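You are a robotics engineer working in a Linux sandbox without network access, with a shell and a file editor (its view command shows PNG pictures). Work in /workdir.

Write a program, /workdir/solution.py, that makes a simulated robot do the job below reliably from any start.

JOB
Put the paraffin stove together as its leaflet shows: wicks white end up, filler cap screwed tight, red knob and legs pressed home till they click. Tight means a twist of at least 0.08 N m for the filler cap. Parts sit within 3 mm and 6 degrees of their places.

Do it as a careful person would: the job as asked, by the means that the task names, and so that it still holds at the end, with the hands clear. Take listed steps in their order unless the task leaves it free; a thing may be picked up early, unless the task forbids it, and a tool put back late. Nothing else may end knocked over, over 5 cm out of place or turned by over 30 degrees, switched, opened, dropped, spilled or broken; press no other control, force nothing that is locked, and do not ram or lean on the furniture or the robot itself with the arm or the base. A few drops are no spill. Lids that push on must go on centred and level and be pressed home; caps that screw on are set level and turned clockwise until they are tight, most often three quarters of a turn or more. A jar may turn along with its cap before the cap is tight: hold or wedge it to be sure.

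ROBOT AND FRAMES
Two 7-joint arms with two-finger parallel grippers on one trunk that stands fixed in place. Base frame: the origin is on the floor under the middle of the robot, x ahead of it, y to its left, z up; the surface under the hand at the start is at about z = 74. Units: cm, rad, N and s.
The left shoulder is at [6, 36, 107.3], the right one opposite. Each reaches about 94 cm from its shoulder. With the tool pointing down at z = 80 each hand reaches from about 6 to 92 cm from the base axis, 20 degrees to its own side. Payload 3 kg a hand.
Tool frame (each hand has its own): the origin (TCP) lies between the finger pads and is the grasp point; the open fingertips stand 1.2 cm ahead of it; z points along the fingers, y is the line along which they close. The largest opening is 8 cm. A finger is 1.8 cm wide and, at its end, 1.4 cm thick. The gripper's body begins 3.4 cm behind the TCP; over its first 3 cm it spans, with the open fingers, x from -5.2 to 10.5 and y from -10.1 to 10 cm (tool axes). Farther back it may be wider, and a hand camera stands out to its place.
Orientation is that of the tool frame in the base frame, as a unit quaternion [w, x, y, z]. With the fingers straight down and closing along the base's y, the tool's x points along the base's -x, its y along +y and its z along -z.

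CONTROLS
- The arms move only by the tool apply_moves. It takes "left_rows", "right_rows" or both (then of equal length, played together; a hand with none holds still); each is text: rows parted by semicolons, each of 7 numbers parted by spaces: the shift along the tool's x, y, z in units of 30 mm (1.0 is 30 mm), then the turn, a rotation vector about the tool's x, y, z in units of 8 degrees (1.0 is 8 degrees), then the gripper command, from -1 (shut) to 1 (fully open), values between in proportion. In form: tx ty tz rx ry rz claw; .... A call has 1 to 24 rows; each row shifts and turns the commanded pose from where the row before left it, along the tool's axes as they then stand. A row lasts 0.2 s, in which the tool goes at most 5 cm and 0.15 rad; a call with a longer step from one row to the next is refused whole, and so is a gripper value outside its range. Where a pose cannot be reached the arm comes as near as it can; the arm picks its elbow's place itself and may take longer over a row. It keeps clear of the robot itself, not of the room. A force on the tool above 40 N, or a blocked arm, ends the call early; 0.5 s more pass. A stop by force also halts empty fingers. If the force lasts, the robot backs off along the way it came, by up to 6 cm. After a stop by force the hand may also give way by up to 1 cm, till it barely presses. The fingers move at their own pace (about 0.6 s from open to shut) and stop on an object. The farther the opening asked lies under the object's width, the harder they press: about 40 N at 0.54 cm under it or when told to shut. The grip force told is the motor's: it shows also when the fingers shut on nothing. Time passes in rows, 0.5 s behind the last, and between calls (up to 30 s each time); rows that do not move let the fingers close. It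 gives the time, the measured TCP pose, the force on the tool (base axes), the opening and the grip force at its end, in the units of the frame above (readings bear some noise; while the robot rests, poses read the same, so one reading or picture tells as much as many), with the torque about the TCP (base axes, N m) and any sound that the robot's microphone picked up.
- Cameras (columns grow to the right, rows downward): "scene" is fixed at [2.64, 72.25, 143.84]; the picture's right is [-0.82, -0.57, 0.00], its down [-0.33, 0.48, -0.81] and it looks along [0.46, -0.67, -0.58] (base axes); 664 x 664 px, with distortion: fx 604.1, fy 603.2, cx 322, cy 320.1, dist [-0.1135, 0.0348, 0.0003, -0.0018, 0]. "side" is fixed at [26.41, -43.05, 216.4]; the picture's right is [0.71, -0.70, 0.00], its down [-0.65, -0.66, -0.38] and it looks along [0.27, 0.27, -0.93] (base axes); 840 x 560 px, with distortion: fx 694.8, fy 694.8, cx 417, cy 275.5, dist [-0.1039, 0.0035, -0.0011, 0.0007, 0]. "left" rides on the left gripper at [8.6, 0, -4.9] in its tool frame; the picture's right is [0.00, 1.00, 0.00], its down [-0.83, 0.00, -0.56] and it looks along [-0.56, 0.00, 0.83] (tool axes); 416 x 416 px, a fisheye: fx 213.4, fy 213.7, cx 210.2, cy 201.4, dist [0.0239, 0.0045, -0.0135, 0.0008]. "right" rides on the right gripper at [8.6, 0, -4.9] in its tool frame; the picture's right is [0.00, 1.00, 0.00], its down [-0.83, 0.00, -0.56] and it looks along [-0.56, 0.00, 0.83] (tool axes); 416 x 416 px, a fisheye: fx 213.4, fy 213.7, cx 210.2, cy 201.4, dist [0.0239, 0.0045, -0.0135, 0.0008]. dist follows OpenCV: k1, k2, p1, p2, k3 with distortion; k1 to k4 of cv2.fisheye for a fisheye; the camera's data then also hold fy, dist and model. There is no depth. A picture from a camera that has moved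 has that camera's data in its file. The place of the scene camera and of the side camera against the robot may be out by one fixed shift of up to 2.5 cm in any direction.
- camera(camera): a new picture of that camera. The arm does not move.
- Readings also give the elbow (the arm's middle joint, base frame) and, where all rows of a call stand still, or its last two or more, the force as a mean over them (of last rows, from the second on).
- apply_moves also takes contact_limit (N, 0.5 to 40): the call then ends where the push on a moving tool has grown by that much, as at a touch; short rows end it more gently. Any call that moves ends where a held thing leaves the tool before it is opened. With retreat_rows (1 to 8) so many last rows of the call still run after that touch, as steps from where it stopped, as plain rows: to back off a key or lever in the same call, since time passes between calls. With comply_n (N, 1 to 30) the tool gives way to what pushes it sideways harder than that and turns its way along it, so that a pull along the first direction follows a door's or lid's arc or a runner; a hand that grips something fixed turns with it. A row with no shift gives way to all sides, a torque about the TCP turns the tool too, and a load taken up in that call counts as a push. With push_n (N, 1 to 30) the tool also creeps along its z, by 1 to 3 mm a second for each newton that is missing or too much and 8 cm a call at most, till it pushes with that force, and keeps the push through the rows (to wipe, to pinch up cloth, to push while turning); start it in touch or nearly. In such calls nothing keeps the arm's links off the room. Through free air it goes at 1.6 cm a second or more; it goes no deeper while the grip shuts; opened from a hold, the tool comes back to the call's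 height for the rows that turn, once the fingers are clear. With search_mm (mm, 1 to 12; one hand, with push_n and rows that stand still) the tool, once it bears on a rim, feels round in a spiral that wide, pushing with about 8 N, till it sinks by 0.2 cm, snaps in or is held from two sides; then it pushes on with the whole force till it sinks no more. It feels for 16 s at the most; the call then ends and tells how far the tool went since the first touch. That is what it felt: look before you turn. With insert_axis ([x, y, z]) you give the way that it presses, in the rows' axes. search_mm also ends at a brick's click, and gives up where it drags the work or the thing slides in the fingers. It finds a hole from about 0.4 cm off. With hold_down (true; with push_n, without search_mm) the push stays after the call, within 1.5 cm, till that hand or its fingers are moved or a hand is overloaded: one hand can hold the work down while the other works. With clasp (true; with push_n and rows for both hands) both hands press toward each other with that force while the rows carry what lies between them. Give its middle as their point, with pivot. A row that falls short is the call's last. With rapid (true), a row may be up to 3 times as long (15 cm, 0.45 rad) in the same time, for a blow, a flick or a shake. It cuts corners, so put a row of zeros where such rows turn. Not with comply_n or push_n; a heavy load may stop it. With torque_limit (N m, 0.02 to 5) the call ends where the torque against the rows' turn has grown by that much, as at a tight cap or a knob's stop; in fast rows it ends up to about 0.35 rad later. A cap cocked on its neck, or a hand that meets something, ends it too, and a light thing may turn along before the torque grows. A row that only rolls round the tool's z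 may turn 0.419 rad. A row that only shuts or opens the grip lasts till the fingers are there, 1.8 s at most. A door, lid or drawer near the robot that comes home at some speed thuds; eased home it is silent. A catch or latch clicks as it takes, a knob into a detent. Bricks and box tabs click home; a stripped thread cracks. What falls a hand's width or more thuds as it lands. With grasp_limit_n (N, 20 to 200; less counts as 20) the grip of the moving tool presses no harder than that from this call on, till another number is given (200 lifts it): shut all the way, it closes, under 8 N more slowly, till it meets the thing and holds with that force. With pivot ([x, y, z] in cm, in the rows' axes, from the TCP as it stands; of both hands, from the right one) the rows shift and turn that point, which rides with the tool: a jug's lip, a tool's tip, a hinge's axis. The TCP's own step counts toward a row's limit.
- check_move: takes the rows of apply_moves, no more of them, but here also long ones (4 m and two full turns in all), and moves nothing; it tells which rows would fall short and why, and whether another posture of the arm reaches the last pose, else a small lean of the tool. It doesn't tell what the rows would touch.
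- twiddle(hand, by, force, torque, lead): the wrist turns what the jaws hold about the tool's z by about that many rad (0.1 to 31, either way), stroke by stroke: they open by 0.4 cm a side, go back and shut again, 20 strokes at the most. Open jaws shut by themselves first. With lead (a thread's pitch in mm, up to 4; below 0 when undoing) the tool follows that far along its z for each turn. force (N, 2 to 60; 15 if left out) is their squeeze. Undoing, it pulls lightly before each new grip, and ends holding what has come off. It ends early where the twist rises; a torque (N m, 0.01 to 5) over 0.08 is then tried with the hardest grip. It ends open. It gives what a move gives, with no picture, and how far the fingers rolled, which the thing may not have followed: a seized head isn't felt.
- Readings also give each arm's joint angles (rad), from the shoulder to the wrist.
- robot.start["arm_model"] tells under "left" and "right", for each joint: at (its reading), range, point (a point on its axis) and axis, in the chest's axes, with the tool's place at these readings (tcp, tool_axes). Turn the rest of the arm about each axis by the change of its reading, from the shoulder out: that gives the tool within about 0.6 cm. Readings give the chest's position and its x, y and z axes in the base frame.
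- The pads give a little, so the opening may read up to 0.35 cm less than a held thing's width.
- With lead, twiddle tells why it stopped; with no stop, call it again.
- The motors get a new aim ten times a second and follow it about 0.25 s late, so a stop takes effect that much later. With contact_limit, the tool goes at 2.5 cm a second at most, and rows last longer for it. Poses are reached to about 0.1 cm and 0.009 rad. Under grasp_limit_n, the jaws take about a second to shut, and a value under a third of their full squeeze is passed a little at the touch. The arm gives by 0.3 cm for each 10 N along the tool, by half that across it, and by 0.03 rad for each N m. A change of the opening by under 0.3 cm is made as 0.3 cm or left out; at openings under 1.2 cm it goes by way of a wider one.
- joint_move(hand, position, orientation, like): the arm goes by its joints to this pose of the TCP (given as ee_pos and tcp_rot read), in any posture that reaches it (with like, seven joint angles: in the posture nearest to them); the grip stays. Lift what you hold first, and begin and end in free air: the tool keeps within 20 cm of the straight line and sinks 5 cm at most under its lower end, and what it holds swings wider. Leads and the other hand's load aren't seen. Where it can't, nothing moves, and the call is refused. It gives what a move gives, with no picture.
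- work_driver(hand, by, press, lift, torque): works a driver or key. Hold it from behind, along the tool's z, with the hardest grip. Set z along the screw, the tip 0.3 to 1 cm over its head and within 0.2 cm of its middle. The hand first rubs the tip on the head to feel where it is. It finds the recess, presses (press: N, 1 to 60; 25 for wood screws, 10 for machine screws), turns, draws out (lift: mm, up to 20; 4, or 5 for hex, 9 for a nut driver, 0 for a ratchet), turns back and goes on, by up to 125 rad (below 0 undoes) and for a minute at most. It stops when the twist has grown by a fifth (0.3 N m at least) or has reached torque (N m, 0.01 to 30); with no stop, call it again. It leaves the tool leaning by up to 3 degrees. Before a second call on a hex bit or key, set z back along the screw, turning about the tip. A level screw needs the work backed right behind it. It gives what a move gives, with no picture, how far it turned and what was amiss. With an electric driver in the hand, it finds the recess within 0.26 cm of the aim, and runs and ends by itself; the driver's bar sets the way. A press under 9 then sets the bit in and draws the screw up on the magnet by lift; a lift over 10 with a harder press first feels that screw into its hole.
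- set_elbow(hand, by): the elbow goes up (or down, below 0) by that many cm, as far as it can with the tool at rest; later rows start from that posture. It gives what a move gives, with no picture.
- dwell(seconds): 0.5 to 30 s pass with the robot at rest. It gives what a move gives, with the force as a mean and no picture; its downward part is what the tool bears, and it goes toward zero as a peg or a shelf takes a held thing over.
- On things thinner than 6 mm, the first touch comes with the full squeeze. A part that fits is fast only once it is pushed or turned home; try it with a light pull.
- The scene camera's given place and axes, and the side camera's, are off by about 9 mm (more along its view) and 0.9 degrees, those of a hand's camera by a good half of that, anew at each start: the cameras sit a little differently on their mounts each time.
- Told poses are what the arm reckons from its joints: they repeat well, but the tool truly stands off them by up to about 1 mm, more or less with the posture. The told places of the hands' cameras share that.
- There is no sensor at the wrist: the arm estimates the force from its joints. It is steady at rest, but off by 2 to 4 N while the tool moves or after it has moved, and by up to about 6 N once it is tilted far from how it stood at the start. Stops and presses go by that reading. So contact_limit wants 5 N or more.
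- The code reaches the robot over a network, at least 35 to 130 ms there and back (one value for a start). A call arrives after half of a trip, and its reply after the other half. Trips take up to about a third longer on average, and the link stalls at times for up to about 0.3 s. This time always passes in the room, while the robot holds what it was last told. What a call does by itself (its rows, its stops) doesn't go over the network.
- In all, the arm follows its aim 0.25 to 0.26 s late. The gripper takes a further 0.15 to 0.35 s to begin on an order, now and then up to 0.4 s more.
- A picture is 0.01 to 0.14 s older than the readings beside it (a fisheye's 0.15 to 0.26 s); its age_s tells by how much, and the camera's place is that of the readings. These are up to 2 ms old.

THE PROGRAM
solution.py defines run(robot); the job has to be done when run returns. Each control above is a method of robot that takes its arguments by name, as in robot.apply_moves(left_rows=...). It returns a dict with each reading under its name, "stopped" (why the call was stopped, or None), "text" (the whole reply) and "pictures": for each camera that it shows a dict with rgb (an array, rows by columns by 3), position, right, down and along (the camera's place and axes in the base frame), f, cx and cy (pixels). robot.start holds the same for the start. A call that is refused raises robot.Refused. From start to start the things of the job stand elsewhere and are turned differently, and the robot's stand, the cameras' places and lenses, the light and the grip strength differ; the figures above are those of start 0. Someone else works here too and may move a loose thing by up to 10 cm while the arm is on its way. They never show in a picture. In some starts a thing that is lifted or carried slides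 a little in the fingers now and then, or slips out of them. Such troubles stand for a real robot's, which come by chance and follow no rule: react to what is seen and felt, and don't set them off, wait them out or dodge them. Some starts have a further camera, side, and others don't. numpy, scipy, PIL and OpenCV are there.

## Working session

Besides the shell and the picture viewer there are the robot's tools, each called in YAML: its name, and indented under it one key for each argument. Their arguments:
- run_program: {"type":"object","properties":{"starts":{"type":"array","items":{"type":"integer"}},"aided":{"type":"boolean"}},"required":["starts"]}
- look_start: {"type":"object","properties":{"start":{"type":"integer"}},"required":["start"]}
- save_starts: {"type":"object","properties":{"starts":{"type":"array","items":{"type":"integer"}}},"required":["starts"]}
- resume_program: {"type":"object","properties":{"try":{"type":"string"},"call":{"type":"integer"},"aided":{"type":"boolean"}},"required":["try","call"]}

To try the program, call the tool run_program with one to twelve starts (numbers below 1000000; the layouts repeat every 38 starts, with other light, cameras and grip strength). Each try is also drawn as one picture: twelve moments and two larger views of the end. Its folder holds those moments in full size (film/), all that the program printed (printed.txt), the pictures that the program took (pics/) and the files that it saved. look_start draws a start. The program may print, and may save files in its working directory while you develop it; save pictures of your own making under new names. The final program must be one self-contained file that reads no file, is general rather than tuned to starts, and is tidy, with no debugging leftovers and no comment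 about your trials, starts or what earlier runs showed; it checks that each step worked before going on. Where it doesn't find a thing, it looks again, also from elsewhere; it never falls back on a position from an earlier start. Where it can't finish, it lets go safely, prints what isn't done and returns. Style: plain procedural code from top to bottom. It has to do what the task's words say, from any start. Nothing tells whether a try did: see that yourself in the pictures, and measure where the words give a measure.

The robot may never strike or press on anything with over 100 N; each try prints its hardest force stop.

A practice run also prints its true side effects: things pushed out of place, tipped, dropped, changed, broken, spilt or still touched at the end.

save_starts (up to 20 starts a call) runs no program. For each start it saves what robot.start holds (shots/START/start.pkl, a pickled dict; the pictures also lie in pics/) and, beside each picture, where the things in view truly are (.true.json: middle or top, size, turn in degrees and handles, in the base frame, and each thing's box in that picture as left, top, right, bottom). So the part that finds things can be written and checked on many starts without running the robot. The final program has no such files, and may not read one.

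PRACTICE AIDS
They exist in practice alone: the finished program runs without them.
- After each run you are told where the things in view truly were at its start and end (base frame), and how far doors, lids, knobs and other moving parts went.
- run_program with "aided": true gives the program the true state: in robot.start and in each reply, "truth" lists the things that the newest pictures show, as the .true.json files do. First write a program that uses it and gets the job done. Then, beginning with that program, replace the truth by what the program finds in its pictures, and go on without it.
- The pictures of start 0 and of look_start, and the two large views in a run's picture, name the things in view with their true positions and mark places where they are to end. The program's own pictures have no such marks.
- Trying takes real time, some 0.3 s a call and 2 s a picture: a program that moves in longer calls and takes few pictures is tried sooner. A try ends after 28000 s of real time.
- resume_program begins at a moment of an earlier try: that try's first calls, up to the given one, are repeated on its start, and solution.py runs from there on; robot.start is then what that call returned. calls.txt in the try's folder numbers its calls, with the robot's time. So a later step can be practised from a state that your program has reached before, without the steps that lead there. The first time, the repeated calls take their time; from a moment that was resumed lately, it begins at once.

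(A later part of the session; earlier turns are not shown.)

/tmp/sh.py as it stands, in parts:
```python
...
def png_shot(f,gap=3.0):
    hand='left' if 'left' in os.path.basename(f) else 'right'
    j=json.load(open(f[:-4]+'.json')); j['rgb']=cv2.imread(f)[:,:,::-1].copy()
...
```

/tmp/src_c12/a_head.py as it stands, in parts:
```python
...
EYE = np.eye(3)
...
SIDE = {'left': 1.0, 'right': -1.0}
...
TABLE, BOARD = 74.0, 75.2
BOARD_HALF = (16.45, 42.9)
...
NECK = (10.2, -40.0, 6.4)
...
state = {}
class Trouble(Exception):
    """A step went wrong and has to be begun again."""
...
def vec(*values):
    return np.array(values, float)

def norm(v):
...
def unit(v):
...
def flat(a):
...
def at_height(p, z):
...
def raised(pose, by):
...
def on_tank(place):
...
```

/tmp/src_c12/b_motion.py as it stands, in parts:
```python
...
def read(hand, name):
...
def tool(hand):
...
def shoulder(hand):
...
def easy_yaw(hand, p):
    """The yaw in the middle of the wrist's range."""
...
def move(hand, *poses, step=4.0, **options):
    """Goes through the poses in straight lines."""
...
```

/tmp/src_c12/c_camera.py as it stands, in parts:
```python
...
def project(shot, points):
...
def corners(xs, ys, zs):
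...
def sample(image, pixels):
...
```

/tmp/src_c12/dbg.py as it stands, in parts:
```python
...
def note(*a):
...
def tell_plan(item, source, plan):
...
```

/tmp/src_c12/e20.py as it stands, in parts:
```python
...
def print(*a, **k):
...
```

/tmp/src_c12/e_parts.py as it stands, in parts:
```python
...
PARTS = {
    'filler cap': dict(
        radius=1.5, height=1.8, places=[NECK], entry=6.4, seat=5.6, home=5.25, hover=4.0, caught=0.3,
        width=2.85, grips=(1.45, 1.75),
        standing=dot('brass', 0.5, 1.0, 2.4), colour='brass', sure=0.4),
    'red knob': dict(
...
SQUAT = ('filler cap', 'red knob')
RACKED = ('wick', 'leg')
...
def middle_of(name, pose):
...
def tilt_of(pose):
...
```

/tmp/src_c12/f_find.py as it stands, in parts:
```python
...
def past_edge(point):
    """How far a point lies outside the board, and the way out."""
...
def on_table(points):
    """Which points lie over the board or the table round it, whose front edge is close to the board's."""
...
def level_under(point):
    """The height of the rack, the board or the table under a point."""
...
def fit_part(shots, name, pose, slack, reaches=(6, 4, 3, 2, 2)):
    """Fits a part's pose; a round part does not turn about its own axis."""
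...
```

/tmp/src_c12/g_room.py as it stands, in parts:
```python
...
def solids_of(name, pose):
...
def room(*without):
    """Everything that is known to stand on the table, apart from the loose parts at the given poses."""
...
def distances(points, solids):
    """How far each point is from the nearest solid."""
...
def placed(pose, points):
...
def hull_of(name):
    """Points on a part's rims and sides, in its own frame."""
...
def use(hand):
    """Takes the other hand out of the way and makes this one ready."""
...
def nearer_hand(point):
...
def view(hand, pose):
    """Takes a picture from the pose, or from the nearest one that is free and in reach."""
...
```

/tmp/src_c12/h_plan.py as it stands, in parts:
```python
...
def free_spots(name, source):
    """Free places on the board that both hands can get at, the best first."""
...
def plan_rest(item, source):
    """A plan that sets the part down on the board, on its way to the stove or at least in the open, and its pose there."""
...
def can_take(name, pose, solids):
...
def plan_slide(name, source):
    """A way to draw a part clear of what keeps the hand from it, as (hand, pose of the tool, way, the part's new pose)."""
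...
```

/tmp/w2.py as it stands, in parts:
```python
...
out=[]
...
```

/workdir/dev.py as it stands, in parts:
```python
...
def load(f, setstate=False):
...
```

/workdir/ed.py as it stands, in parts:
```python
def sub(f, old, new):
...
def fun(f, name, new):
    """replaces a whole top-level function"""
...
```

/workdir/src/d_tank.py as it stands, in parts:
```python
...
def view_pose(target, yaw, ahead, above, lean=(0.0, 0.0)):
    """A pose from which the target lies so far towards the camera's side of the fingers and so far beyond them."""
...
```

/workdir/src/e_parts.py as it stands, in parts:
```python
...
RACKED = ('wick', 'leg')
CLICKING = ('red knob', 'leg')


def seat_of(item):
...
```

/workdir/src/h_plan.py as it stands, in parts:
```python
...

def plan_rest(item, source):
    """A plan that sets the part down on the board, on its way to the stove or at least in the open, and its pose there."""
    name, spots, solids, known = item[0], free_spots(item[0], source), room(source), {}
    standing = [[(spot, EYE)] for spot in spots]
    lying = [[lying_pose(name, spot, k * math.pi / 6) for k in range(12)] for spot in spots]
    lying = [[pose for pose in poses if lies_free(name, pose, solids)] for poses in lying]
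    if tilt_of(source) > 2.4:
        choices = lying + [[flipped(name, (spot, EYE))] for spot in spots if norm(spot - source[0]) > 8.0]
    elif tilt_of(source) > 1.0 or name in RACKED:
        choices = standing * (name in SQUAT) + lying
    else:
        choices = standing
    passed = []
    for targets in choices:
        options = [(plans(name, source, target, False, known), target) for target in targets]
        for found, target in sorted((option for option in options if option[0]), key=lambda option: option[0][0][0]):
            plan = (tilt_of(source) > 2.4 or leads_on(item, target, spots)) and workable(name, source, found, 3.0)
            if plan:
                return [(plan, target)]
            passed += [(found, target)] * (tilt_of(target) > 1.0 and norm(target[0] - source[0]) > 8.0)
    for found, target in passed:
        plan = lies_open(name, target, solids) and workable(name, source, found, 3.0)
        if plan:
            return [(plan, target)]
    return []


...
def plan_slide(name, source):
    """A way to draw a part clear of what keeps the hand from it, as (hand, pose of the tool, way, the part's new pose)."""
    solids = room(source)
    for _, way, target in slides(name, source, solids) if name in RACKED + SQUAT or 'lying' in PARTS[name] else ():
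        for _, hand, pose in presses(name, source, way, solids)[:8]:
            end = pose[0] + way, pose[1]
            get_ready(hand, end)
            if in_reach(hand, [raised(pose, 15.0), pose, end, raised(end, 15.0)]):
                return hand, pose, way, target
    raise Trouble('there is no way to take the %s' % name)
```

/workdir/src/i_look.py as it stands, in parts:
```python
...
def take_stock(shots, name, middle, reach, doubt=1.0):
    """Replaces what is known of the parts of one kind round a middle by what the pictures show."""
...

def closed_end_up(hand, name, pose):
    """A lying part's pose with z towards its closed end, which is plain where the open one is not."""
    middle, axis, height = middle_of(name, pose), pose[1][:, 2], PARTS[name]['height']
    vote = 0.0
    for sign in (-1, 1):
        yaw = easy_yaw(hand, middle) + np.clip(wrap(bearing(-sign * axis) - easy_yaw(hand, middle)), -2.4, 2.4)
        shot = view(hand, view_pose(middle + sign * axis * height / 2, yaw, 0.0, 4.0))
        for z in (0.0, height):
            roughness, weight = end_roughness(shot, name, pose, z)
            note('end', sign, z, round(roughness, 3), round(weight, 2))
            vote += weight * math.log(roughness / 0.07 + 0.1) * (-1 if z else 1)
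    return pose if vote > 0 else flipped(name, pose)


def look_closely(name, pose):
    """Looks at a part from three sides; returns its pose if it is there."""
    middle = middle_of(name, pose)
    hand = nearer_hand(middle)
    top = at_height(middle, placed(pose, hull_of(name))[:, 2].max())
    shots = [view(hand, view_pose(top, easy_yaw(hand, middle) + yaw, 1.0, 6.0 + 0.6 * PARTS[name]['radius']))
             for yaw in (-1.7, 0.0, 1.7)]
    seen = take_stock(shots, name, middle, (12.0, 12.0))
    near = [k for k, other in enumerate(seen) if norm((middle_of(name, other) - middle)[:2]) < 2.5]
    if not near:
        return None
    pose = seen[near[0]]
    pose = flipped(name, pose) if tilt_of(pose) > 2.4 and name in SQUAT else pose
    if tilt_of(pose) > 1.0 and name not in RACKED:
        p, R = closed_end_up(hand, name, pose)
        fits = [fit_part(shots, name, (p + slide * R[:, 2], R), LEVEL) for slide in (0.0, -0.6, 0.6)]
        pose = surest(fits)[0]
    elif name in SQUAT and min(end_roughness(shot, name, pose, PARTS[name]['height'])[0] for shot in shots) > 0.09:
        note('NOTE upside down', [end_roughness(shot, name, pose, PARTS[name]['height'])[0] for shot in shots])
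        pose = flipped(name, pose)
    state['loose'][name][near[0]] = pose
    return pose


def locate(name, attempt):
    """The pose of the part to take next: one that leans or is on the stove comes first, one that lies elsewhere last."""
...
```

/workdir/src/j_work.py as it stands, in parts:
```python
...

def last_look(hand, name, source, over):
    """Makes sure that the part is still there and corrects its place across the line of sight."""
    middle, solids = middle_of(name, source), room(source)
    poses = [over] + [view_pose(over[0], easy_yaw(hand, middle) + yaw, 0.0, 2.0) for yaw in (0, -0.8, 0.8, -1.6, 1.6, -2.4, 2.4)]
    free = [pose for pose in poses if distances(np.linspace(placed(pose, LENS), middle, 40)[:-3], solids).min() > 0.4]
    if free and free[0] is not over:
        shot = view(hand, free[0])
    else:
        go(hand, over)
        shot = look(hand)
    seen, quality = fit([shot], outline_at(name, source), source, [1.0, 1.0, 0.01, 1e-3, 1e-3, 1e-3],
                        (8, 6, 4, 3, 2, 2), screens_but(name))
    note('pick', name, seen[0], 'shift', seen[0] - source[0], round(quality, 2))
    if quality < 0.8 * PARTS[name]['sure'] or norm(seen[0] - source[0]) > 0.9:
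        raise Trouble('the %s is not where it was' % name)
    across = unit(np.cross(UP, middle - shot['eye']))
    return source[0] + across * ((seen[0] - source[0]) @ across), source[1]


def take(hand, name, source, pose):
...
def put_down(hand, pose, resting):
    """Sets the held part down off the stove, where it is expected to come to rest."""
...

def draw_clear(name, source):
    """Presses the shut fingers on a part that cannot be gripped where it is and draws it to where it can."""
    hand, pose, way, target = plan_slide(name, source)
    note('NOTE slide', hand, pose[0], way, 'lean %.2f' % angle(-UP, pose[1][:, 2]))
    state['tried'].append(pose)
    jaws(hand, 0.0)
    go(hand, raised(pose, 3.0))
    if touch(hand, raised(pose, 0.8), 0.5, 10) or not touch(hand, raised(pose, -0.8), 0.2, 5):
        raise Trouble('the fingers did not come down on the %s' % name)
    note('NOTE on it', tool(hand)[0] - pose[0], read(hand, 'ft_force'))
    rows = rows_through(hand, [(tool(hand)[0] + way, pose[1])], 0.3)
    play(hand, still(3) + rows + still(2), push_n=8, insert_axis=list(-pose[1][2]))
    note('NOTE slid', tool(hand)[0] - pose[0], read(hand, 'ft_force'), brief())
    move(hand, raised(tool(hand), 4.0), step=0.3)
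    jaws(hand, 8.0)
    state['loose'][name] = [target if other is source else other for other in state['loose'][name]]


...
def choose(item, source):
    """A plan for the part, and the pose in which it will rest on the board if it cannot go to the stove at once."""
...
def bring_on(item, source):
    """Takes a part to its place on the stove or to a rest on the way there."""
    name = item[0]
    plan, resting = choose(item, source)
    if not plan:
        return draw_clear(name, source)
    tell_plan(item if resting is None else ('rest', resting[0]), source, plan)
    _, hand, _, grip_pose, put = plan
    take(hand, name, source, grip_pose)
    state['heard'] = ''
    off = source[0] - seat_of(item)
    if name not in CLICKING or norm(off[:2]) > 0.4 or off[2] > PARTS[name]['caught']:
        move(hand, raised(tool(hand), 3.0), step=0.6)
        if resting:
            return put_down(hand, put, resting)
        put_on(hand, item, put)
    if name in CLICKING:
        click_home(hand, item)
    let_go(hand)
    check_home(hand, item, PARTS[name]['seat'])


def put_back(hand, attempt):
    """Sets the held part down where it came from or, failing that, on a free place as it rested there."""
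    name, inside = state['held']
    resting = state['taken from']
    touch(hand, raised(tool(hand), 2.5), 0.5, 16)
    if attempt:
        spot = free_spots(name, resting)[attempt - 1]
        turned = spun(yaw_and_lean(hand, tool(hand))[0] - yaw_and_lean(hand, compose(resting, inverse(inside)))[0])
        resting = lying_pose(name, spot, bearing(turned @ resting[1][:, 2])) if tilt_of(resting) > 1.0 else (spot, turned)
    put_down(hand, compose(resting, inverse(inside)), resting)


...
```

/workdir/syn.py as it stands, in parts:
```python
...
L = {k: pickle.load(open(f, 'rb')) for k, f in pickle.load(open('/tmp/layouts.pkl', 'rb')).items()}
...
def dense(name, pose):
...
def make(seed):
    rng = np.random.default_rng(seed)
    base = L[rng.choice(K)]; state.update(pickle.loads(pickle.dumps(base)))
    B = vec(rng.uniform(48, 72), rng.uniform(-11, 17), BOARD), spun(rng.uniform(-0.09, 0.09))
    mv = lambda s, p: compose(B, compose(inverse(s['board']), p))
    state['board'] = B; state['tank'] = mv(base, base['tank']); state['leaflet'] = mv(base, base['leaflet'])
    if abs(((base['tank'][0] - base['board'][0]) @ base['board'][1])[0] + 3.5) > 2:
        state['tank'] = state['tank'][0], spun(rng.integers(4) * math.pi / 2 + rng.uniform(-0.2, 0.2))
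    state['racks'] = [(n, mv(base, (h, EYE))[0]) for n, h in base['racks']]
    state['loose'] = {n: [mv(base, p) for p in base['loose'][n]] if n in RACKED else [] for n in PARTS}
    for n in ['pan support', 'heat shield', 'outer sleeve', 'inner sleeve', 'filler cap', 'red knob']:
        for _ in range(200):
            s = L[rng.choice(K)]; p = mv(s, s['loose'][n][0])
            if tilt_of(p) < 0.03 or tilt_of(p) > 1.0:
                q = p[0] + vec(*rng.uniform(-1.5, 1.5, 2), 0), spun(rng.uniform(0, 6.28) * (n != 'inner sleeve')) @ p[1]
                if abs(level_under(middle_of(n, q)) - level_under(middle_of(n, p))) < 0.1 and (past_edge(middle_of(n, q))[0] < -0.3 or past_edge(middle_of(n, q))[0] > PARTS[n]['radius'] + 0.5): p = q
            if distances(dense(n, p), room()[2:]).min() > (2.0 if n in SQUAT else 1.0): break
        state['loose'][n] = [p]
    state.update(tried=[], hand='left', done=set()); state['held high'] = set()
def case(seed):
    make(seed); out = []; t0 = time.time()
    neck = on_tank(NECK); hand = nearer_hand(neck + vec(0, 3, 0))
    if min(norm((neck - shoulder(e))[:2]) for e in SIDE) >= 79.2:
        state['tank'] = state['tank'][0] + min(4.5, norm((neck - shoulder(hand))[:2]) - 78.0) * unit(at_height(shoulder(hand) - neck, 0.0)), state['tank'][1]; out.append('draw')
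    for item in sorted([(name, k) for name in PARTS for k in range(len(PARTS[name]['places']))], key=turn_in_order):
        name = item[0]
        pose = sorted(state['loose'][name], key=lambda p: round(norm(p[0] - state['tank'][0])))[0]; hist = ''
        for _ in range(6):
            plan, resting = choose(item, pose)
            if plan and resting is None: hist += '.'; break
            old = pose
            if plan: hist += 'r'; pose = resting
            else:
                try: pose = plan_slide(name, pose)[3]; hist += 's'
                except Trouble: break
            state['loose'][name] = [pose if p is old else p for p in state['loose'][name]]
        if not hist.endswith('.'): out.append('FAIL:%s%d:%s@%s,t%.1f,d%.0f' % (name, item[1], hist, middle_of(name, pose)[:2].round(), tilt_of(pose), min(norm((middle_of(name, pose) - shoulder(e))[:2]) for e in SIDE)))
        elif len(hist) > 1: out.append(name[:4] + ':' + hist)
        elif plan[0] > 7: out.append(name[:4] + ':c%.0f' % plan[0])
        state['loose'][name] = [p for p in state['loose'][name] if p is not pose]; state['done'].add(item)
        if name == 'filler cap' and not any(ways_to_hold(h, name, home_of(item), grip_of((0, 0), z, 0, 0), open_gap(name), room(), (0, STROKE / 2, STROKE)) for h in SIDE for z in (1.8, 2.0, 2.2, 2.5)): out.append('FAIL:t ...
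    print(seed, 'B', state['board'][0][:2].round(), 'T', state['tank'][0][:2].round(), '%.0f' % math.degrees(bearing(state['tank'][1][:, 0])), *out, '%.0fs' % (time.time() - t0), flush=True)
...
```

View /workdir/runs/063_start2090/film/11_1853s.png

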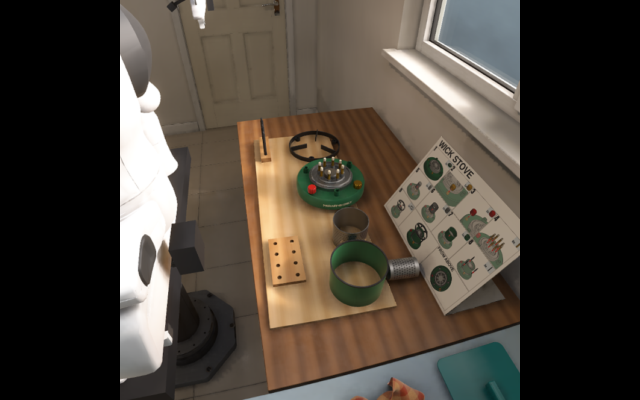

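```bash
cd /workdir; cp -r src /tmp/src_c13; cat /tmp/sh.py | head -30; ls runs/063_start2090/pics | wc -l; ls runs/063_start2090/pics | grep png | sed -n 75,125p | tr '\n' ' '; sed -n 395,470p runs/063_start2090/calls.txt | tr '\n' ';'; grep -n "inner" runs/064_start2090/log.txt | head
```

```text
exec(open('/workdir/dev.py').read())
import os
cp('064_start2090',2)
def png_shot(f,gap=3.0):
    hand='left' if 'left' in os.path.basename(f) else 'right'
    j=json.load(open(f[:-4]+'.json')); j['rgb']=cv2.imread(f)[:,:,::-1].copy()
    A=np.array([j['right'],j['down'],j['along']]).T
    C=np.array([[0,1,0],[-0.8271,0,-0.562],[-0.562,0,0.8271]]).T
    R=Rotation.from_matrix(A@C.T); q=R.as_quat(); p=np.array(j['position'])-R.as_matrix()@LENS
    state['reading']={hand+'_tcp_rot':[q[3],*q[:3]],hand+'_ee_pos':p,hand+'_opening':gap}
    s=make_shot(hand,j); s['raw']=j['rgb']; s['name']=os.path.basename(f)[:-4]; return s
if __name__=='__main__':
  fs=sorted(glob.glob('/workdir/runs/063_start2090/pics/*.png'),key=lambda f:int(os.path.basename(f).split('_')[0]))
  for f in fs:
    n=int(os.path.basename(f).split('_')[0])
    if not 233<n<470: continue
    s=png_shot(f)
    q=[fit([s],outline_of('heat shield'),(vec(x,y,75.2),EYE),[.2,.2,.02,1e-3,1e-3,1e-3],(4,2,2))[1] for x,y in ((60.5,-33.1),(65.6,-32.0))]
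    if max(q)>0.2: print(s['name'],s['tool'][0].round(1),'yaw %.1f'%yaw_and_lean(s['hand'],s['tool'])[0],np.round(q,2))
480
368_left.png 376_left.png 379_left.png 386_left.png 388_left.png 398_right.png 407_right.png 410_right.png 418_right.png 420_right.png 429_left.png 437_left.png 440_left.png 447_left.png 449_left.png 455_right.png 458_right.png 462_right.png 464_right.png 468_right.png 473_right.png 486_left.png 487_left.png 489_left.png 491_left.png 493_left.png 498_right.png 500_right.png 502_right.png 504_right.png 506_right.png 511_left.png 514_left.png 516_left.png 518_left.png 520_left.png 523_left.png 525_left.png 527_left.png 530_left.png 532_left.png 534_left.png 538_left.png 540_left.png 542_left.png 548_right.png 551_right.png 554_right.png 557_right.png 562_right.png 568_left.png 395 872.5 s apply_moves;396 875.5 s apply_moves;397 877.3 s apply_moves;398 879.6 s apply_moves;399 879.7 s camera;400 883.1 s apply_moves;401 883.1 s camera;402 886.6 s apply_moves;403 889.1 s joint_move;404 892.1 s joint_move;405 895.7 s apply_moves;406 897.6 s apply_moves;407 897.6 s camera;408 901.6 s apply_moves;409 903.6 s apply_moves;410 903.6 s camera;411 907.6 s apply_moves;412 909.7 s apply_moves;413 909.7 s camera;414 912.8 s apply_moves;415 912.8 s camera;416 918.2 s apply_moves;417 919.4 s apply_moves;418 922.8 s apply_moves;419 922.8 s camera;420 925.4 s check_move;421 927.5 s apply_moves;422 929.9 s apply_moves;423 933.6 s apply_moves;424 933.6 s camera;425 934.8 s apply_moves;426 938.1 s apply_moves;427 939.2 s apply_moves;428 941.2 s apply_moves;429 942.7 s apply_moves;430 945.1 s apply_moves;431 946.4 s apply_moves;432 950.0 s apply_moves;433 951.9 s joint_move;434 954.4 s joint_move;435 957.6 s apply_moves;436 957.6 s camera;437 957.7 s camera;438 961.1 s apply_moves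;439 961.1 s camera;440 964.4 s apply_moves;441 964.4 s camera;442 968.7 s apply_moves;443 968.8 s camera;444 972.2 s apply_moves;445 974.6 s joint_move;446 977.3 s joint_move;447 980.0 s apply_moves;448 980.1 s camera;449 982.8 s apply_moves;450 982.9 s camera;451 986.5 s apply_moves;452 986.5 s camera;453 990.1 s apply_moves;454 990.1 s camera;455 993.5 s apply_moves;456 993.6 s camera;457 996.6 s apply_moves;458 1000.0 s joint_move;459 1002.9 s joint_move;460 1005.5 s apply_moves;461 1005.5 s camera;462 1009.1 s apply_moves;463 1009.1 s camera;464 1012.7 s apply_moves;465 1012.8 s camera;466 1016.3 s apply_moves;467 1016.4 s camera;468 1019.8 s apply_moves;469 1019.8 s camera;470 1030.7 s apply_moves;14: 100 p20 stock inner sleeve [83.13, -32.07, 76.81] t1.57 q0.46 s0.48; [35.85, 21.4, 74.0] t0.00 q0.21 s0.51;
165: 909 p88 stock inner sleeve [83.11, -32.11, 76.82] t1.57 q0.42 s0.65; [72.6, -21.65, 75.2] t0.00 q0.14 s0.35;
171: 932 p91 pick inner sleeve [ 75.12 -31.2   76.82] shift [ 0.13  0.09 -0.  ] 0.5
174: 977 p94 stock inner sleeve [47.83, -6.75, 78.02] t1.57 q0.71 s0.61; [38.16, -7.74, 74.0] t0.00 q0.18 s0.31;
179: 995 p96 PLAN ('inner sleeve', 0) right cost 3.42 src [47.83 -6.75 78.02] tilt 1.57 grip [-0.65  0.    7.67] lean 0.95 yaws 0.93 1.87 stretch 60.9 64.7
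180:1009 p97 pick inner sleeve [47.8  -6.68 78.03] shift [-0.04  0.07  0.  ] 0.75
```

```bash
cd /workdir; cat > /tmp/ed1.py <<'EOF'
exec(open('/workdir/ed.py').read())
sub('e_parts', "CLICKING = ('red knob', 'leg')\n", "CLICKING = ('red knob', 'leg')\nBIG = ('inner sleeve', 'outer sleeve', 'heat shield', 'pan support')\n")
fun('h_plan', 'free_spots', '''def free_spots(name, source, shunned=None):
    """Free places on the board that both hands can get at, the best first; those far from the shunned solids are better."""
    part = PARTS[name]
    size = part['radius'] if name in SQUAT or tilt_of(source) < 1.0 else math.hypot(part['radius'], part['height'] / 2)
    size = min(size, 2.5) if name in RACKED else size
    margin = 0.6 * size + 1.0 if 'wall' in part else size + 2.0
    xs, ys = (np.arange(margin - half, half - margin, 1.5) for half in BOARD_HALF)
    points = placed(state['board'], corners(xs, ys, (1.0,)))
    space = distances(points, room(source)[2:]) - size
    far = np.max([np.linalg.norm(points - shoulder(hand), axis=1) for hand in SIDE], 0)
    scores = np.minimum(space, 6.0) - 0.3 * np.maximum(far, 70.0) - 0.02 * np.linalg.norm(points - source[0], axis=1)
    if shunned is not None:
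        gaps = distances(points, shunned) - size
        scores += 2.0 * np.minimum(gaps, 12.0)
        space *= gaps > distances(raised(source, 1.0)[0][None], shunned)[0] - size + 2.0
    spots = []
    for k in np.argsort(-scores):
        if space[k] > 1.2 and len(spots) < 16 and all(norm(points[k] - spot) > 6.0 for spot in spots):
            spots.append(points[k])
    return [at_height(spot, BOARD) for spot in spots]
''')
EOF
cat ed.py; python3 - <<'EOF'
exec(open('/workdir/dev.py').read())
import inspect
print(open('/workdir/src/c_camera.py').read()[:200])
EOF
grep -n "def corners" -A4 src/*.py; grep -n "def sample" -A8 src/*.py; grep -n "^def fit(" -A62 src/c_camera.py
```

```text
def sub(f, old, new):
    p='/workdir/src/'+f+'.py'; s=open(p).read()
    assert s.count(old)==1, (f, s.count(old), old)
    open(p,'w').write(s.replace(old,new))
def fun(f, name, new):
    """replaces a whole top-level function"""
    import re
    p='/workdir/src/'+f+'.py'; s=open(p).read()
    m=re.search(r'^def %s\(.*?(?=^\n\n(?:def |# |[A-Z_]+ = )|\Z)'%name, s, re.S|re.M); assert m, name
    tail='\n\n' if m.end()==len(s) else ''
    open(p,'w').write(s[:m.start()]+new.strip('\n')+'\n'+tail+s[m.end():])
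# ---------------------------------------------------------------- seeing

def make_shot(hand, picture):
    rgb = cv2.GaussianBlur(np.asarray(picture['rgb'], np.float32), (0, 0), 0.6) * state['balanc
src/c_camera.py:42:def corners(xs, ys, zs):
src/c_camera.py-43-    return np.array([[x, y, z] for x in xs for y in ys for z in zs], float)
src/c_camera.py-44-
src/c_camera.py-45-
src/c_camera.py-46-def clear_view(shot):
src/c_camera.py:64:def sample(image, pixels):
src/c_camera.py-65-    if image.ndim == 3:
src/c_camera.py-66-        return np.stack([sample(image[..., k], pixels) for k in range(3)], -1)
src/c_camera.py-67-    return map_coordinates(image, [pixels[..., 1], pixels[..., 0]], order=1, mode='constant')
src/c_camera.py-68-
src/c_camera.py-69-
src/c_camera.py-70-def ramp(values, low, high):
src/c_camera.py-71-    return np.clip((values - low) / (high - low), 0.0, 1.0).astype(np.float32)
src/c_camera.py-72-
239:def fit(shots, outline, pose, slack, reaches=(8, 5, 3, 2, 2), screens=(), about=None, mount=False):
240-    """Moves a pose until its outline lies on the pictures' edges; returns it and the share of edges that agree.
241-
242-    slack tells how far the pose may be off, in shift and in turn, along and about the frame given as about.
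243-    With mount the camera's seat on the hand is fitted too.
244-    """
245-    p, R = pose
246-    pivot, frame = about or (p, np.eye(3))
247-    hand = shots[0]['hand']
248-    slack = np.r_[slack, [0.7] * 3 + [0.012] * 3] if mount else np.array(slack, float)
249-    moved = np.r_[np.zeros(6), state['mount'][hand]][:len(slack)]
250-    for reach in reaches:
251-        blocks = []
252-        for shot in shots:
253-            points, rates, gaps, weights = edges(shot, outline, (p, R), reach, screens)
254-            eye, axes = camera(shot)
255-            J = np.hstack([rates @ frame, np.cross(points - pivot, rates) @ frame,
256-                           -rates @ axes, -np.cross(points - eye, rates) @ axes])
257-            blocks.append((J[:, :len(slack)], gaps, weights))
258-        J, gaps, weights = joined(blocks)
259-        if len(gaps) < 8:
260-            return (p, R), 0.0
261-        change = np.zeros(len(slack))
262-        for scale in (reach, reach / 2, reach / 3, reach / 4, reach / 4):
263-            w = weights / (1 + ((gaps - J @ change) / scale) ** 2) ** 2 / max(1.0, reach / 2)
264-            change = np.linalg.solve(J.T @ (J * w[:, None]) + np.diag(slack ** -2.0),
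265-                                     J.T @ (w * gaps) - moved / slack ** 2)
266-        shift, twist, moved = frame @ change[:3], turn(frame @ change[3:6]), moved + change
267-        p, R, pivot = pivot + twist @ (p - pivot) + shift, twist @ R, pivot + shift
268-        if mount:
269-            state['mount'][hand] = moved[6:]
270-    whole = sum(len(curve[2]) for shot in shots for curve in outline((camera(shot)[0] - p) @ R))
271-    return (p, R), float(np.sum(weights * (np.abs(gaps - J @ change) < 0.9)) / max(len(gaps), 0.3 * whole))
272-
273-
```

```bash
cd /workdir; cat > /tmp/ed1.py <<'EOF'
exec(open('/workdir/ed.py').read())
sub('e_parts', "CLICKING = ('red knob', 'leg')\n", "CLICKING = ('red knob', 'leg')\nBIG = ('inner sleeve', 'outer sleeve', 'heat shield', 'pan support')\n")
fun('h_plan', 'free_spots', '''def free_spots(name, source, shunned=None):
    """Free places on the board that both hands can get at, the best first; if a point is shunned, only those farther from it."""
    part = PARTS[name]
    size = part['radius'] if name in SQUAT or tilt_of(source) < 1.0 else math.hypot(part['radius'], part['height'] / 2)
    size = min(size, 2.5) if name in RACKED else size
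    margin = size + 2.0 if shunned is None or 'wall' not in part else 0.5 * size + 1.0
    xs, ys = (np.arange(margin - half, half - margin, 1.5) for half in BOARD_HALF)
    points = placed(state['board'], corners(xs, ys, (1.0,)))
    space = distances(points, room(source)[2:]) - size
    far = np.max([np.linalg.norm(points - shoulder(hand), axis=1) for hand in SIDE], 0)
    scores = np.minimum(space, 6.0) - 0.3 * np.maximum(far, 70.0) - 0.02 * np.linalg.norm(points - source[0], axis=1)
    if shunned is not None:
        gained = np.linalg.norm((points - shunned)[:, :2], axis=1) - norm((middle_of(name, source) - shunned)[:2])
        scores, space = scores + np.minimum(gained, 12.0), space * (gained > 3.0)
    spots = []
    for k in np.argsort(-scores):
        if space[k] > 1.2 and len(spots) < 16 and all(norm(points[k] - spot) > 6.0 for spot in spots):
            spots.append(points[k])
    return [at_height(spot, BOARD) for spot in spots]
''')
sub('h_plan', "def plan_rest(item, source):", "def plan_rest(item, source, shunned=None):")
sub('h_plan', "item[0], free_spots(item[0], source), room(source), {}", "item[0], free_spots(item[0], source, shunned), room(source), {}")
sub('h_plan', """                return hand, pose, way, target
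    raise Trouble('there is no way to take the %s' % name)
""", '''                return hand, pose, way, target
    return None


def in_the_way(name, source):
    """The names of the big parts close to another one; first those without which it could be taken, and the nearest."""
    hull = placed(source, hull_of(name))
    near = [(not can_take(name, source, room(source, pose)), distances(hull, np.array(solids_of(other, pose))).min(), other)
            for other in BIG if other != name for pose in state['loose'][other]]
    return [other for _, gap, other in sorted(near) if gap < 15.0]
''')
sub('j_work', '''def draw_clear(name, source):
    """Presses the shut fingers on a part that cannot be gripped where it is and draws it to where it can."""
    hand, pose, way, target = plan_slide(name, source)
''', '''def make_room(name, source):
    """Sets a big part that keeps the hand from another one down farther from it."""
    for other in in_the_way(name, source):
        pose = locate(other, 0)
        for plan, resting in plan_rest((other, 0), pose, middle_of(name, source)):
            tell_plan(('aside', other, resting[0]), pose, plan)
            _, hand, _, grip_pose, put = plan
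            take(hand, other, pose, grip_pose)
            move(hand, raised(tool(hand), 3.0), step=0.6)
            return put_down(hand, put, resting)
    raise Trouble('there is no way to take the %s' % name)


def draw_clear(name, source, hand, pose, way, target):
    """Presses the shut fingers on a part that cannot be gripped where it is and draws it to where it can."""
''')
sub('j_work', """        return draw_clear(name, source)
""", """        slide = plan_slide(name, source)
        return draw_clear(name, source, *slide) if slide else make_room(name, source)
""")
sub('j_work', '''def last_look(hand, name, source, over):''', '''def check_neighbours(shot, name, source):
    """Looks again at the big parts close by that the picture should show and does not."""
    for other, pose in [(other, pose) for other in BIG if other != name for pose in state['loose'][other]]:
        is_near = norm((middle_of(other, pose) - source[0])[:2]) < 24.0 + PARTS[other]['radius']
        in_view = sample(shot['clear'], project(shot, placed(pose, hull_of(other)))).mean() > 0.25
        if is_near and in_view and fit_part([shot], other, pose, [0.4, 0.4, 0.05, 0.01, 0.01, 0.05], (5, 3, 2))[1] < 0.28:
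            note('NOTE neighbour', other, pose[0])
            if not look_closely(other, pose):
                raise Trouble('the %s has been moved' % other)
            use(shot['hand'])


def last_look(hand, name, source, over):''')
sub('j_work', """        raise Trouble('the %s is not where it was' % name)
""", """        raise Trouble('the %s is not where it was' % name)
    check_neighbours(shot, name, source)
""")
EOF
python3 /tmp/ed1.py && cat > /tmp/t.py <<'EOF'
exec(open('/tmp/sh.py').read().split("if __name__")[0])
print({k:[p[0].round(1) for p in v] for k,v in state['loose'].items() if k in BIG})
for f in sorted(glob.glob('/workdir/runs/063_start2090/pics/*.png'),key=lambda f:int(os.path.basename(f).split('_')[0])):
    n=int(os.path.basename(f).split('_')[0])
    if not 450<n<480: continue
    s=png_shot(f)
    for other in BIG:
      for pose in state['loose'][other]:
        sh=sample(s['clear'], project(s, placed(pose, hull_of(other)))).mean()
        if sh>0.1: print(s['name'], s['tool'][0].round(0), other, 'share %.2f q %.2f'%(sh, fit_part([s], other, pose, [0.4, 0.4, 0.05, 0.01, 0.01, 0.05], (5, 3, 2))[1]))
EOF
python3 /tmp/t.py
```

```text
{'inner sleeve': [array([ 83.1, -32.1,  76.8])], 'outer sleeve': [array([ 68.5, -16.5,  75.2])], 'heat shield': [array([ 60.4, -33.1,  75.2])], 'pan support': [array([69.5, 34.3, 75.2])]}
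455_right [ 80. -33.  87.] inner sleeve share 1.00 q 0.57
455_right [ 80. -33.  87.] heat shield share 0.25 q 0.02
458_right [ 80. -31.  87.] inner sleeve share 1.00 q 0.46
458_right [ 80. -31.  87.] outer sleeve share 0.81 q 0.64
458_right [ 80. -31.  87.] heat shield share 0.24 q 0.03
458_right [ 80. -31.  87.] pan support share 0.51 q 0.04
462_right [ 78. -31.  87.] inner sleeve share 1.00 q 0.51
462_right [ 78. -31.  87.] outer sleeve share 0.48 q 0.77
462_right [ 78. -31.  87.] heat shield share 0.50 q 0.31
462_right [ 78. -31.  87.] pan support share 0.56 q 0.45
464_right [ 83. -32.  91.] inner sleeve share 1.00 q 0.65
464_right [ 83. -32.  91.] outer sleeve share 0.59 q 0.88
464_right [ 83. -32.  91.] heat shield share 0.50 q 0.10
468_right [ 74. -31.  84.] inner sleeve share 0.91 q 0.17
468_right [ 74. -31.  84.] outer sleeve share 0.28 q 0.08
468_right [ 74. -31.  84.] heat shield share 0.30 q 0.18
473_right [ 79. -31.  85.] inner sleeve share 0.95 q 0.43
```

```bash
cd /workdir; cat > /tmp/ed2.py <<'EOF'
exec(open('/workdir/ed.py').read())
import re
s=open('/workdir/src/j_work.py').read()
a=s.index('def check_neighbours'); b=s.index('def last_look')
open('/workdir/src/j_work.py','w').write(s[:a]+s[b:])
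sub('j_work', "    check_neighbours(shot, name, source)\n", "    check_neighbours([shot], name, source)\n    use(hand)\n")
sub('i_look', '''def look_closely(name, pose):
    """Looks at a part from three sides; returns its pose if it is there."""
    middle = middle_of(name, pose)
    hand = nearer_hand(middle)
    top = at_height(middle, placed(pose, hull_of(name))[:, 2].max())
    shots = [view(hand, view_pose(top, easy_yaw(hand, middle) + yaw, 1.0, 6.0 + 0.6 * PARTS[name]['radius']))
             for yaw in (-1.7, 0.0, 1.7)]
    seen = take_stock(shots, name, middle, (12.0, 12.0))
''', '''def round_part(name, pose):
    """Pictures of a part from three sides."""
    middle = middle_of(name, pose)
    hand = nearer_hand(middle)
    top = at_height(middle, placed(pose, hull_of(name))[:, 2].max())
    return [view(hand, view_pose(top, easy_yaw(hand, middle) + yaw, 1.0, 6.0 + 0.6 * PARTS[name]['radius']))
            for yaw in (-1.7, 0.0, 1.7)]


def fails_to_show(shot, name, pose):
    in_view = sample(shot['clear'], project(shot, placed(pose, hull_of(name)))).mean() > 0.23
    return in_view and fit_part([shot], name, pose, [0.4, 0.4, 0.05, 0.01, 0.01, 0.05], (5, 3, 2))[1] < 0.22


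def check_neighbours(shots, name, source):
    """Makes sure that the big parts close to another one are where they were, as far as the pictures take them in."""
    for other, pose in [(other, pose) for other in BIG if other != name for pose in state['loose'][other]]:
        middle = middle_of(other, pose)
        is_close = norm((middle - middle_of(name, source))[:2]) < 22.0 + PARTS[other]['radius']
        if is_close and any(fails_to_show(shot, other, pose) for shot in shots):
            note('NOTE neighbour', other, pose[0])
            seen = take_stock(round_part(other, pose), other, middle, (12.0, 12.0))
            if not seen or norm(middle_of(other, seen[0]) - middle) > 1.0:
                state['loose'][other] = seen or [pose]
                raise Trouble('the %s is not where it was' % other)


def look_closely(name, pose):
    """Looks at a part from three sides; returns its pose if it is there."""
    middle, shots = middle_of(name, pose), round_part(name, pose)
    seen = take_stock(shots, name, middle, (12.0, 12.0))
''')
sub('i_look', "closed_end_up(hand, name, pose)\n        fits", "closed_end_up(nearer_hand(middle), name, pose)\n        fits")
sub('i_look', """    state['loose'][name][near[0]] = pose
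    return pose
""", """    state['loose'][name][near[0]] = pose
    check_neighbours(shots, name, pose)
    return pose
""")
EOF
python3 /tmp/ed2.py; cat > /tmp/nb2.py <<'EOF'
exec(open('/workdir/dev.py').read())
import re, os, multiprocessing as mp
def one(f):
    rows=[]
    d=os.path.basename(os.path.dirname(f)); lines=open(f).read().split('\n'); last=-1
    for k,l in enumerate(lines):
        m=re.match(r'\s*\d+ p(\d+) (pick|stock) (\D+?) \[(.*?)\]',l)
        if not m: continue
        n=int(m.group(1))
        if m.group(2)=='stock' and (' stock ' in lines[k-1] or ' stock ' in lines[k+1] or ' rod ' in lines[k-1]): continue
        name=m.group(3); src=np.array([float(v) for v in m.group(4).replace(',',' ').split()])
        shots=[]
        try:
            for j in ([n] if m.group(2)=='pick' else [n-2,n-1,n]):
                ff='/workdir/runs/%s/p%03d.pkl'%(d,j); state.update(pickle.load(open(ff,'rb'))['state']); shots.append(load(ff))
        except Exception as e: continue
        if 'board' not in state: continue
        for other in BIG:
            for pose in state['loose'][other] if other!=name else ():
                if norm((middle_of(other,pose)-src)[:2])>22+PARTS[other]['radius']: continue
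                qs=[fit_part([s],other,pose,[.4,.4,.05,.01,.01,.05],(5,3,2))[1] for s in shots if sample(s['clear'],project(s,placed(pose,hull_of(other)))).mean()>0.23]
                a=np.random.rand()*6.28; p2=(pose[0]+np.random.uniform(3,10)*flat(a),pose[1])
                q2=[fit_part([s],other,p2,[.4,.4,.05,.01,.01,.05],(5,3,2))[1] for s in shots if sample(s['clear'],project(s,placed(p2,hull_of(other)))).mean()>0.23]
                rows.append((d,n,m.group(2),name,other,min(qs,default=9),min(q2,default=9)))
    return rows
fs=sorted(sum((glob.glob('/workdir/runs/%s*/log.txt'%r) for r in ('047','057','059','062','064','044','033')),[]))
with mp.Pool(2) as P: rows=sum(P.map(one,fs),[])
print(len(fs),'runs')
for kind in ('pick','stock'):
  for other in BIG:
    A=np.array([r[5:] for r in rows if r[2]==kind and r[4]==other])
    if len(A): print(kind,other,len(A),'in view %.2f'%(A[:,0]<9).mean(),'false',[(t,int((A[:,0]<t).sum())) for t in (.15,.22,.28)],'caught',[(t,round((A[:,1]<t).mean(),2)) for t in (.15,.22,.28)])
for r in rows:
    if r[5]<0.22: print(r[:5],round(r[5],2))
EOF
python3 /tmp/nb2.py
```

```text
32 runs
pick inner sleeve 184 in view 0.55 false [(0.15, 3), (0.22, 3), (0.28, 3)] caught [(0.15, np.float64(0.34)), (0.22, np.float64(0.48)), (0.28, np.float64(0.54))]
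pick outer sleeve 167 in view 0.54 false [(0.15, 1), (0.22, 1), (0.28, 1)] caught [(0.15, np.float64(0.22)), (0.22, np.float64(0.41)), (0.28, np.float64(0.49))]
pick heat shield 243 in view 0.67 false [(0.15, 0), (0.22, 0), (0.28, 1)] caught [(0.15, np.float64(0.56)), (0.22, np.float64(0.59)), (0.28, np.float64(0.6))]
pick pan support 170 in view 0.79 false [(0.15, 0), (0.22, 0), (0.28, 1)] caught [(0.15, np.float64(0.74)), (0.22, np.float64(0.83)), (0.28, np.float64(0.84))]
stock inner sleeve 12 in view 1.00 false [(0.15, 0), (0.22, 0), (0.28, 0)] caught [(0.15, np.float64(0.83)), (0.22, np.float64(1.0)), (0.28, np.float64(1.0))]
stock outer sleeve 25 in view 1.00 false [(0.15, 0), (0.22, 0), (0.28, 0)] caught [(0.15, np.float64(0.68)), (0.22, np.float64(0.96)), (0.28, np.float64(1.0))]
stock heat shield 61 in view 0.95 false [(0.15, 0), (0.22, 0), (0.28, 0)] caught [(0.15, np.float64(0.85)), (0.22, np.float64(0.9)), (0.28, np.float64(0.92))]
stock pan support 81 in view 0.98 false [(0.15, 0), (0.22, 0), (0.28, 0)] caught [(0.15, np.float64(0.93)), (0.22, np.float64(0.96)), (0.28, np.float64(0.98))]
('044_start35', 72, 'pick', 'wick', 'inner sleeve') 0.11
('044_start35', 77, 'pick', 'wick', 'inner sleeve') 0.1
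('057_start34', 83, 'pick', 'wick', 'inner sleeve') 0.1
('062_start2031', 64, 'pick', 'wick', 'outer sleeve') 0.1
```

```bash
cd /workdir; cat > /tmp/ed3.py <<'EOF'
exec(open('/workdir/ed.py').read())
sub('j_work', "    check_neighbours([shot], name, source)\n    use(hand)\n", "    check_neighbours([shot], name, source)\n")
sub('i_look', "(5, 3, 2))[1] < 0.22", "(5, 3, 2))[1] < 0.26")
sub('i_look', """norm(middle_of(other, seen[0]) - middle) > 1.0:
                state['loose'][other] = seen or [pose]
                raise Trouble('the %s is not where it was' % other)
""", """norm(middle_of(other, seen[0]) - middle) > 1.5:
                state['loose'][other] = seen or [pose]
                raise Trouble('the %s is not where it was' % other)
            use(shots[0]['hand'])
""")
EOF
python3 /tmp/ed3.py; cat > syn2.py <<'EOF'
# offline: real layouts with one part pushed by up to 10 cm towards a neighbour
src = open('/workdir/syn.py').read()
exec(src[:src.index('def case')])
def make2(seed):
    rng = np.random.default_rng(seed)
    k = rng.choice(K); state.update(pickle.loads(pickle.dumps(L[k])))
    state.update(tried=[], hand='left', done=set()); state['held high'] = set()
    best = None
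    for _ in range(40):
        n = rng.choice(list(BIG) + ['heat shield', 'outer sleeve', 'filler cap', 'red knob']); p = state['loose'][n][0]
        if 0.03 < tilt_of(p) < 1.0: continue
        q = p[0] + rng.uniform(4, 10) * flat(rng.uniform(0, 6.28)), p[1]
        m = middle_of(n, q); over = past_edge(m)[0]; R = max(PARTS[n]['radius'], PARTS[n]['height'] / 2 * (tilt_of(p) > 1))
        if level_under(m) != level_under(middle_of(n, p)) or not (over < -0.4 * R or over > R + 0.3) or not on_table(m): continue
        if distances(dense(n, q), room(p)[2:]).min() < 0.5: continue
        g = min(distances(dense(n, q), np.array(solids_of(o, s))).min() for o in PARTS if o != n for s in state['loose'][o])
        if best is None or g < best[0]: best = g, n, q
        if g < 2.5: break
    state['loose'][best[1]] = [best[2]]
    return 'L%s %s gap %.1f' % (k, best[1], best[0])
def case(seed):
    head = make2(seed); out = []; t0 = time.time()
    neck = on_tank(NECK); hand = nearer_hand(neck + vec(0, 3, 0))
    if min(norm((neck - shoulder(e))[:2]) for e in SIDE) >= 79.2:
        state['tank'] = state['tank'][0] + min(4.5, norm((neck - shoulder(hand))[:2]) - 78.0) * unit(at_height(shoulder(hand) - neck, 0.0)), state['tank'][1]
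    for item in sorted([(name, k) for name in PARTS for k in range(len(PARTS[name]['places']))], key=turn_in_order):
        name = item[0]
        pose = sorted(state['loose'][name], key=lambda p: round(norm(p[0] - state['tank'][0])))[0]; hist = ''
        for _ in range(6):
            plan, resting = choose(item, pose)
            if plan and resting is None: hist += '.'; break
            old = pose
            if plan: hist += 'r'; pose = resting
            else:
                slide = plan_slide(name, pose)
                if slide: pose = slide[3]; hist += 's'
                else:
                    for other in in_the_way(name, pose):
                        o = plan_rest((other, 0), state['loose'][other][0], middle_of(name, pose))
                        if o: hist += '[%s %.0f]' % (other[:4], norm(o[0][1][0] - state['loose'][other][0][0])); state['loose'][other] = [o[0][1]]; break
                    else: break
            state['loose'][name] = [pose if p is old else p for p in state['loose'][name]]
        if not hist.endswith('.'): out.append('FAIL:%s%d:%s@%s,t%.1f,d%.0f' % (name, item[1], hist, middle_of(name, pose)[:2].round(), tilt_of(pose), min(norm((middle_of(name, pose) - shoulder(e))[:2]) for e in SIDE)))
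        elif len(hist) > 1: out.append(name[:4] + ':' + hist)
        state['loose'][name] = [p for p in state['loose'][name] if p is not pose]; state['done'].add(item)
    print(seed, head, *out, '%.0fs' % (time.time() - t0), flush=True)
if __name__ == '__main__':
    with mp.Pool(2) as P: P.map(case, range(int(sys.argv[1]), int(sys.argv[2])), 1)
EOF
nproc; timeout 560 python3 syn2.py 0 120 > /tmp/syn2.txt 2>&1; wc -l /tmp/syn2.txt; grep -E "FAIL|\[|Error" /tmp/syn2.txt
```

```text
2
43 /tmp/syn2.txt
6 L15 outer sleeve gap 2.1 FAIL:filler cap0:@[52. 39.],t1.6,d46 17s
```

```bash
cd /workdir; cat /tmp/syn2.txt | cut -c1-150; cat > /tmp/t.py <<'EOF'
src=open('/workdir/syn2.py').read(); exec(src[:src.index('def case')])
print(make2(6)); 
for n in PARTS: print(n,[(p[0].round(1).tolist(),round(tilt_of(p),2)) for p in state['loose'][n]][:3])
print(state['board'][0], state['tank'][0], state['racks'])
pose=state['loose']['filler cap'][0]
print(in_the_way('filler cap',pose), can_take('filler cap',pose,room(pose)))
for o in in_the_way('filler cap',pose):
    p=state['loose'][o][0]; sp=free_spots(o,p,middle_of('filler cap',pose)); print(o,np.round(sp,0))
EOF
python3 /tmp/t.py
```

```text
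1 L16 outer sleeve gap 2.5 35s
0 L33 inner sleeve gap 2.5 fill:r. red :rr. 37s
2 L31 filler cap gap 3.1 25s
3 L30 heat shield gap 1.9 fill:r. 26s
4 L26 red knob gap 1.3 20s
5 L25 pan support gap 2.7 fill:r. 28s
6 L15 outer sleeve gap 2.1 FAIL:filler cap0:@[52. 39.],t1.6,d46 17s
8 L26 filler cap gap 0.8 19s
7 L36 outer sleeve gap 2.4 fill:r. 29s
10 L29 red knob gap 1.0 23s
9 L13 outer sleeve gap 1.6 32s
12 L22 filler cap gap 0.5 22s
11 L4 outer sleeve gap 2.3 red :rr. 31s
14 L4 red knob gap 2.0 red :r. 17s
13 L34 filler cap gap 2.7 red :rr. 30s
15 L35 pan support gap 3.3 22s
16 L18 outer sleeve gap 1.7 red :r. 32s
17 L27 outer sleeve gap 2.9 fill:r. 26s
19 L21 filler cap gap 3.1 16s
18 L34 outer sleeve gap 1.4 red :rr. 32s
21 L9 red knob gap 0.7 13s
20 L34 heat shield gap 0.9 red :rr. 32s
22 L29 red knob gap 0.8 20s
23 L1 inner sleeve gap 1.5 19s
24 L12 filler cap gap 0.5 17s
25 L17 outer sleeve gap 2.0 fill:r. 35s
26 L33 red knob gap 4.5 fill:r. red :rr. 37s
28 L24 filler cap gap 2.6 23s
27 L0 heat shield gap 1.7 fill:r. inne:r. 38s
29 L35 outer sleeve gap 1.3 23s
30 L3 outer sleeve gap 2.3 19s
31 L19 inner sleeve gap 1.8 19s
32 L33 pan support gap 2.9 fill:r. red :rr. 35s
33 L34 outer sleeve gap 0.7 red :rr. 33s
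34 L2 filler cap gap 3.8 red :r. 24s
35 L3 inner sleeve gap 3.6 19s
36 L12 filler cap gap 3.8 19s
37 L5 inner sleeve gap 1.7 red :rr. 31s
38 L8 filler cap gap 3.9 red :r. 27s
39 L37 pan support gap 6.2 fill:r. 22s
40 L19 heat shield gap 1.3 19s
41 L24 heat shield gap 0.8 22s
42 L2 filler cap gap 7.4 red :r. 20sTraceback (most recent call last):
  File "/tmp/t.py", line 1, in <module>
    src=open('/workdir/syn2.py').read(); exec(src[:src.index('def case')])
                                         ~~~~^^^^^^^^^^^^^^^^^^^^^^^^^^^^^
  File "<string>", line 3
    exec(src[:src.index('
                        ^
SyntaxError: unterminated string literal (detected at line 3)
```

```bash
cd /workdir; sed -i "s/^src = open/_s = open/; s/exec(src\[:src.index('def case')\])/exec(_s[:_s.index('def ' + 'case')])/" syn2.py; cat > /tmp/t.py <<'EOF'
src=open('/workdir/syn2.py').read(); exec(src[:src.index('def case')])
print(make2(6)); 
for n in PARTS: print(n,[(p[0].round(1).tolist(),round(tilt_of(p),2)) for p in state['loose'][n]][:3])
print(state['board'][0], state['tank'][0], state['racks'][::4])
pose=state['loose']['filler cap'][0]
print(in_the_way('filler cap',pose), can_take('filler cap',pose,room(pose)))
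for o in in_the_way('filler cap',pose):
    p=state['loose'][o][0]; sp=free_spots(o,p,middle_of('filler cap',pose)); print(o,np.round(sp,0))
# the case of 2090
cp('064_start2090',10); state.update(tried=[], hand='left'); state['held high']=set()
print({n:[(p[0].round(1).tolist(),round(tilt_of(p),2)) for p in state['loose'][n]][:1] for n in PARTS})
state['loose']['heat shield']=[(vec(65.6,-32,75.2),EYE)]
name='inner sleeve'; pose=state['loose'][name][0]
print(choose((name,0),pose)[0], plan_slide(name,pose), in_the_way(name,pose))
for o in in_the_way(name,pose):
    p=state['loose'][o][0]; sp=free_spots(o,p,middle_of(name,pose)); print(o,np.round(sp,0))
    r=plan_rest((o,0),p,middle_of(name,pose))
    if r: print(r[0][1][0]); state['loose'][o]=[r[0][1]]; c=choose((name,0),pose); print(c[0] and c[0][0], c[1] and c[1][0]); break
EOF
python3 /tmp/t.py
```

```text
L15 outer sleeve gap 2.1
filler cap [([52.4, 38.3, 75.5], 1.57)]
red knob [([62.7, 21.5, 75.2], 0.0)]
wick [([60.1, -23.5, 75.2], 0.0), ([59.9, -19.5, 75.2], 0.0), ([64.6, -11.3, 75.2], 0.0)]
inner sleeve [([60.3, -35.4, 75.2], 0.0)]
outer sleeve [([76.4, -15.0, 75.2], 0.0)]
heat shield [([84.1, -27.6, 75.2], 0.0)]
leg [([58.2, 34.0, 75.2], 0.0), ([57.8, 45.0, 75.2], 0.0), ([58.0, 39.5, 75.2], 0.0)]
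pan support [([80.0, 34.1, 75.2], 0.0)]
[71.36   6.524 75.2  ] [67.89   6.37  75.131] [('wick', array([ 60.092, -23.47 ,  75.2  ])), ('wick', array([ 59.789, -15.484,  75.2  ])), ('leg', array([58.192, 34.01 , 75.2  ]))]
[] False
{'filler cap': [], 'red knob': [], 'wick': [], 'inner sleeve': [([83.1, -32.1, 76.8], 1.57)], 'outer sleeve': [([68.5, -16.5, 75.2], 0.0)], 'heat shield': [([60.4, -33.1, 75.2], 0.0)], 'leg': [([48.9, 36.5, 75.2], 0.0)], 'pan support': [([69.5, 34.3, 75.2], 0.0)]}
None None ['heat shield', 'outer sleeve']
heat shield [[ 48.  -1.  75.]
 [ 48.  17.  75.]
 [ 48.   7.  75.]
 [ 63. -33.  75.]]
[47.533 -0.682 75.2  ]
2.946234984528565 None
```

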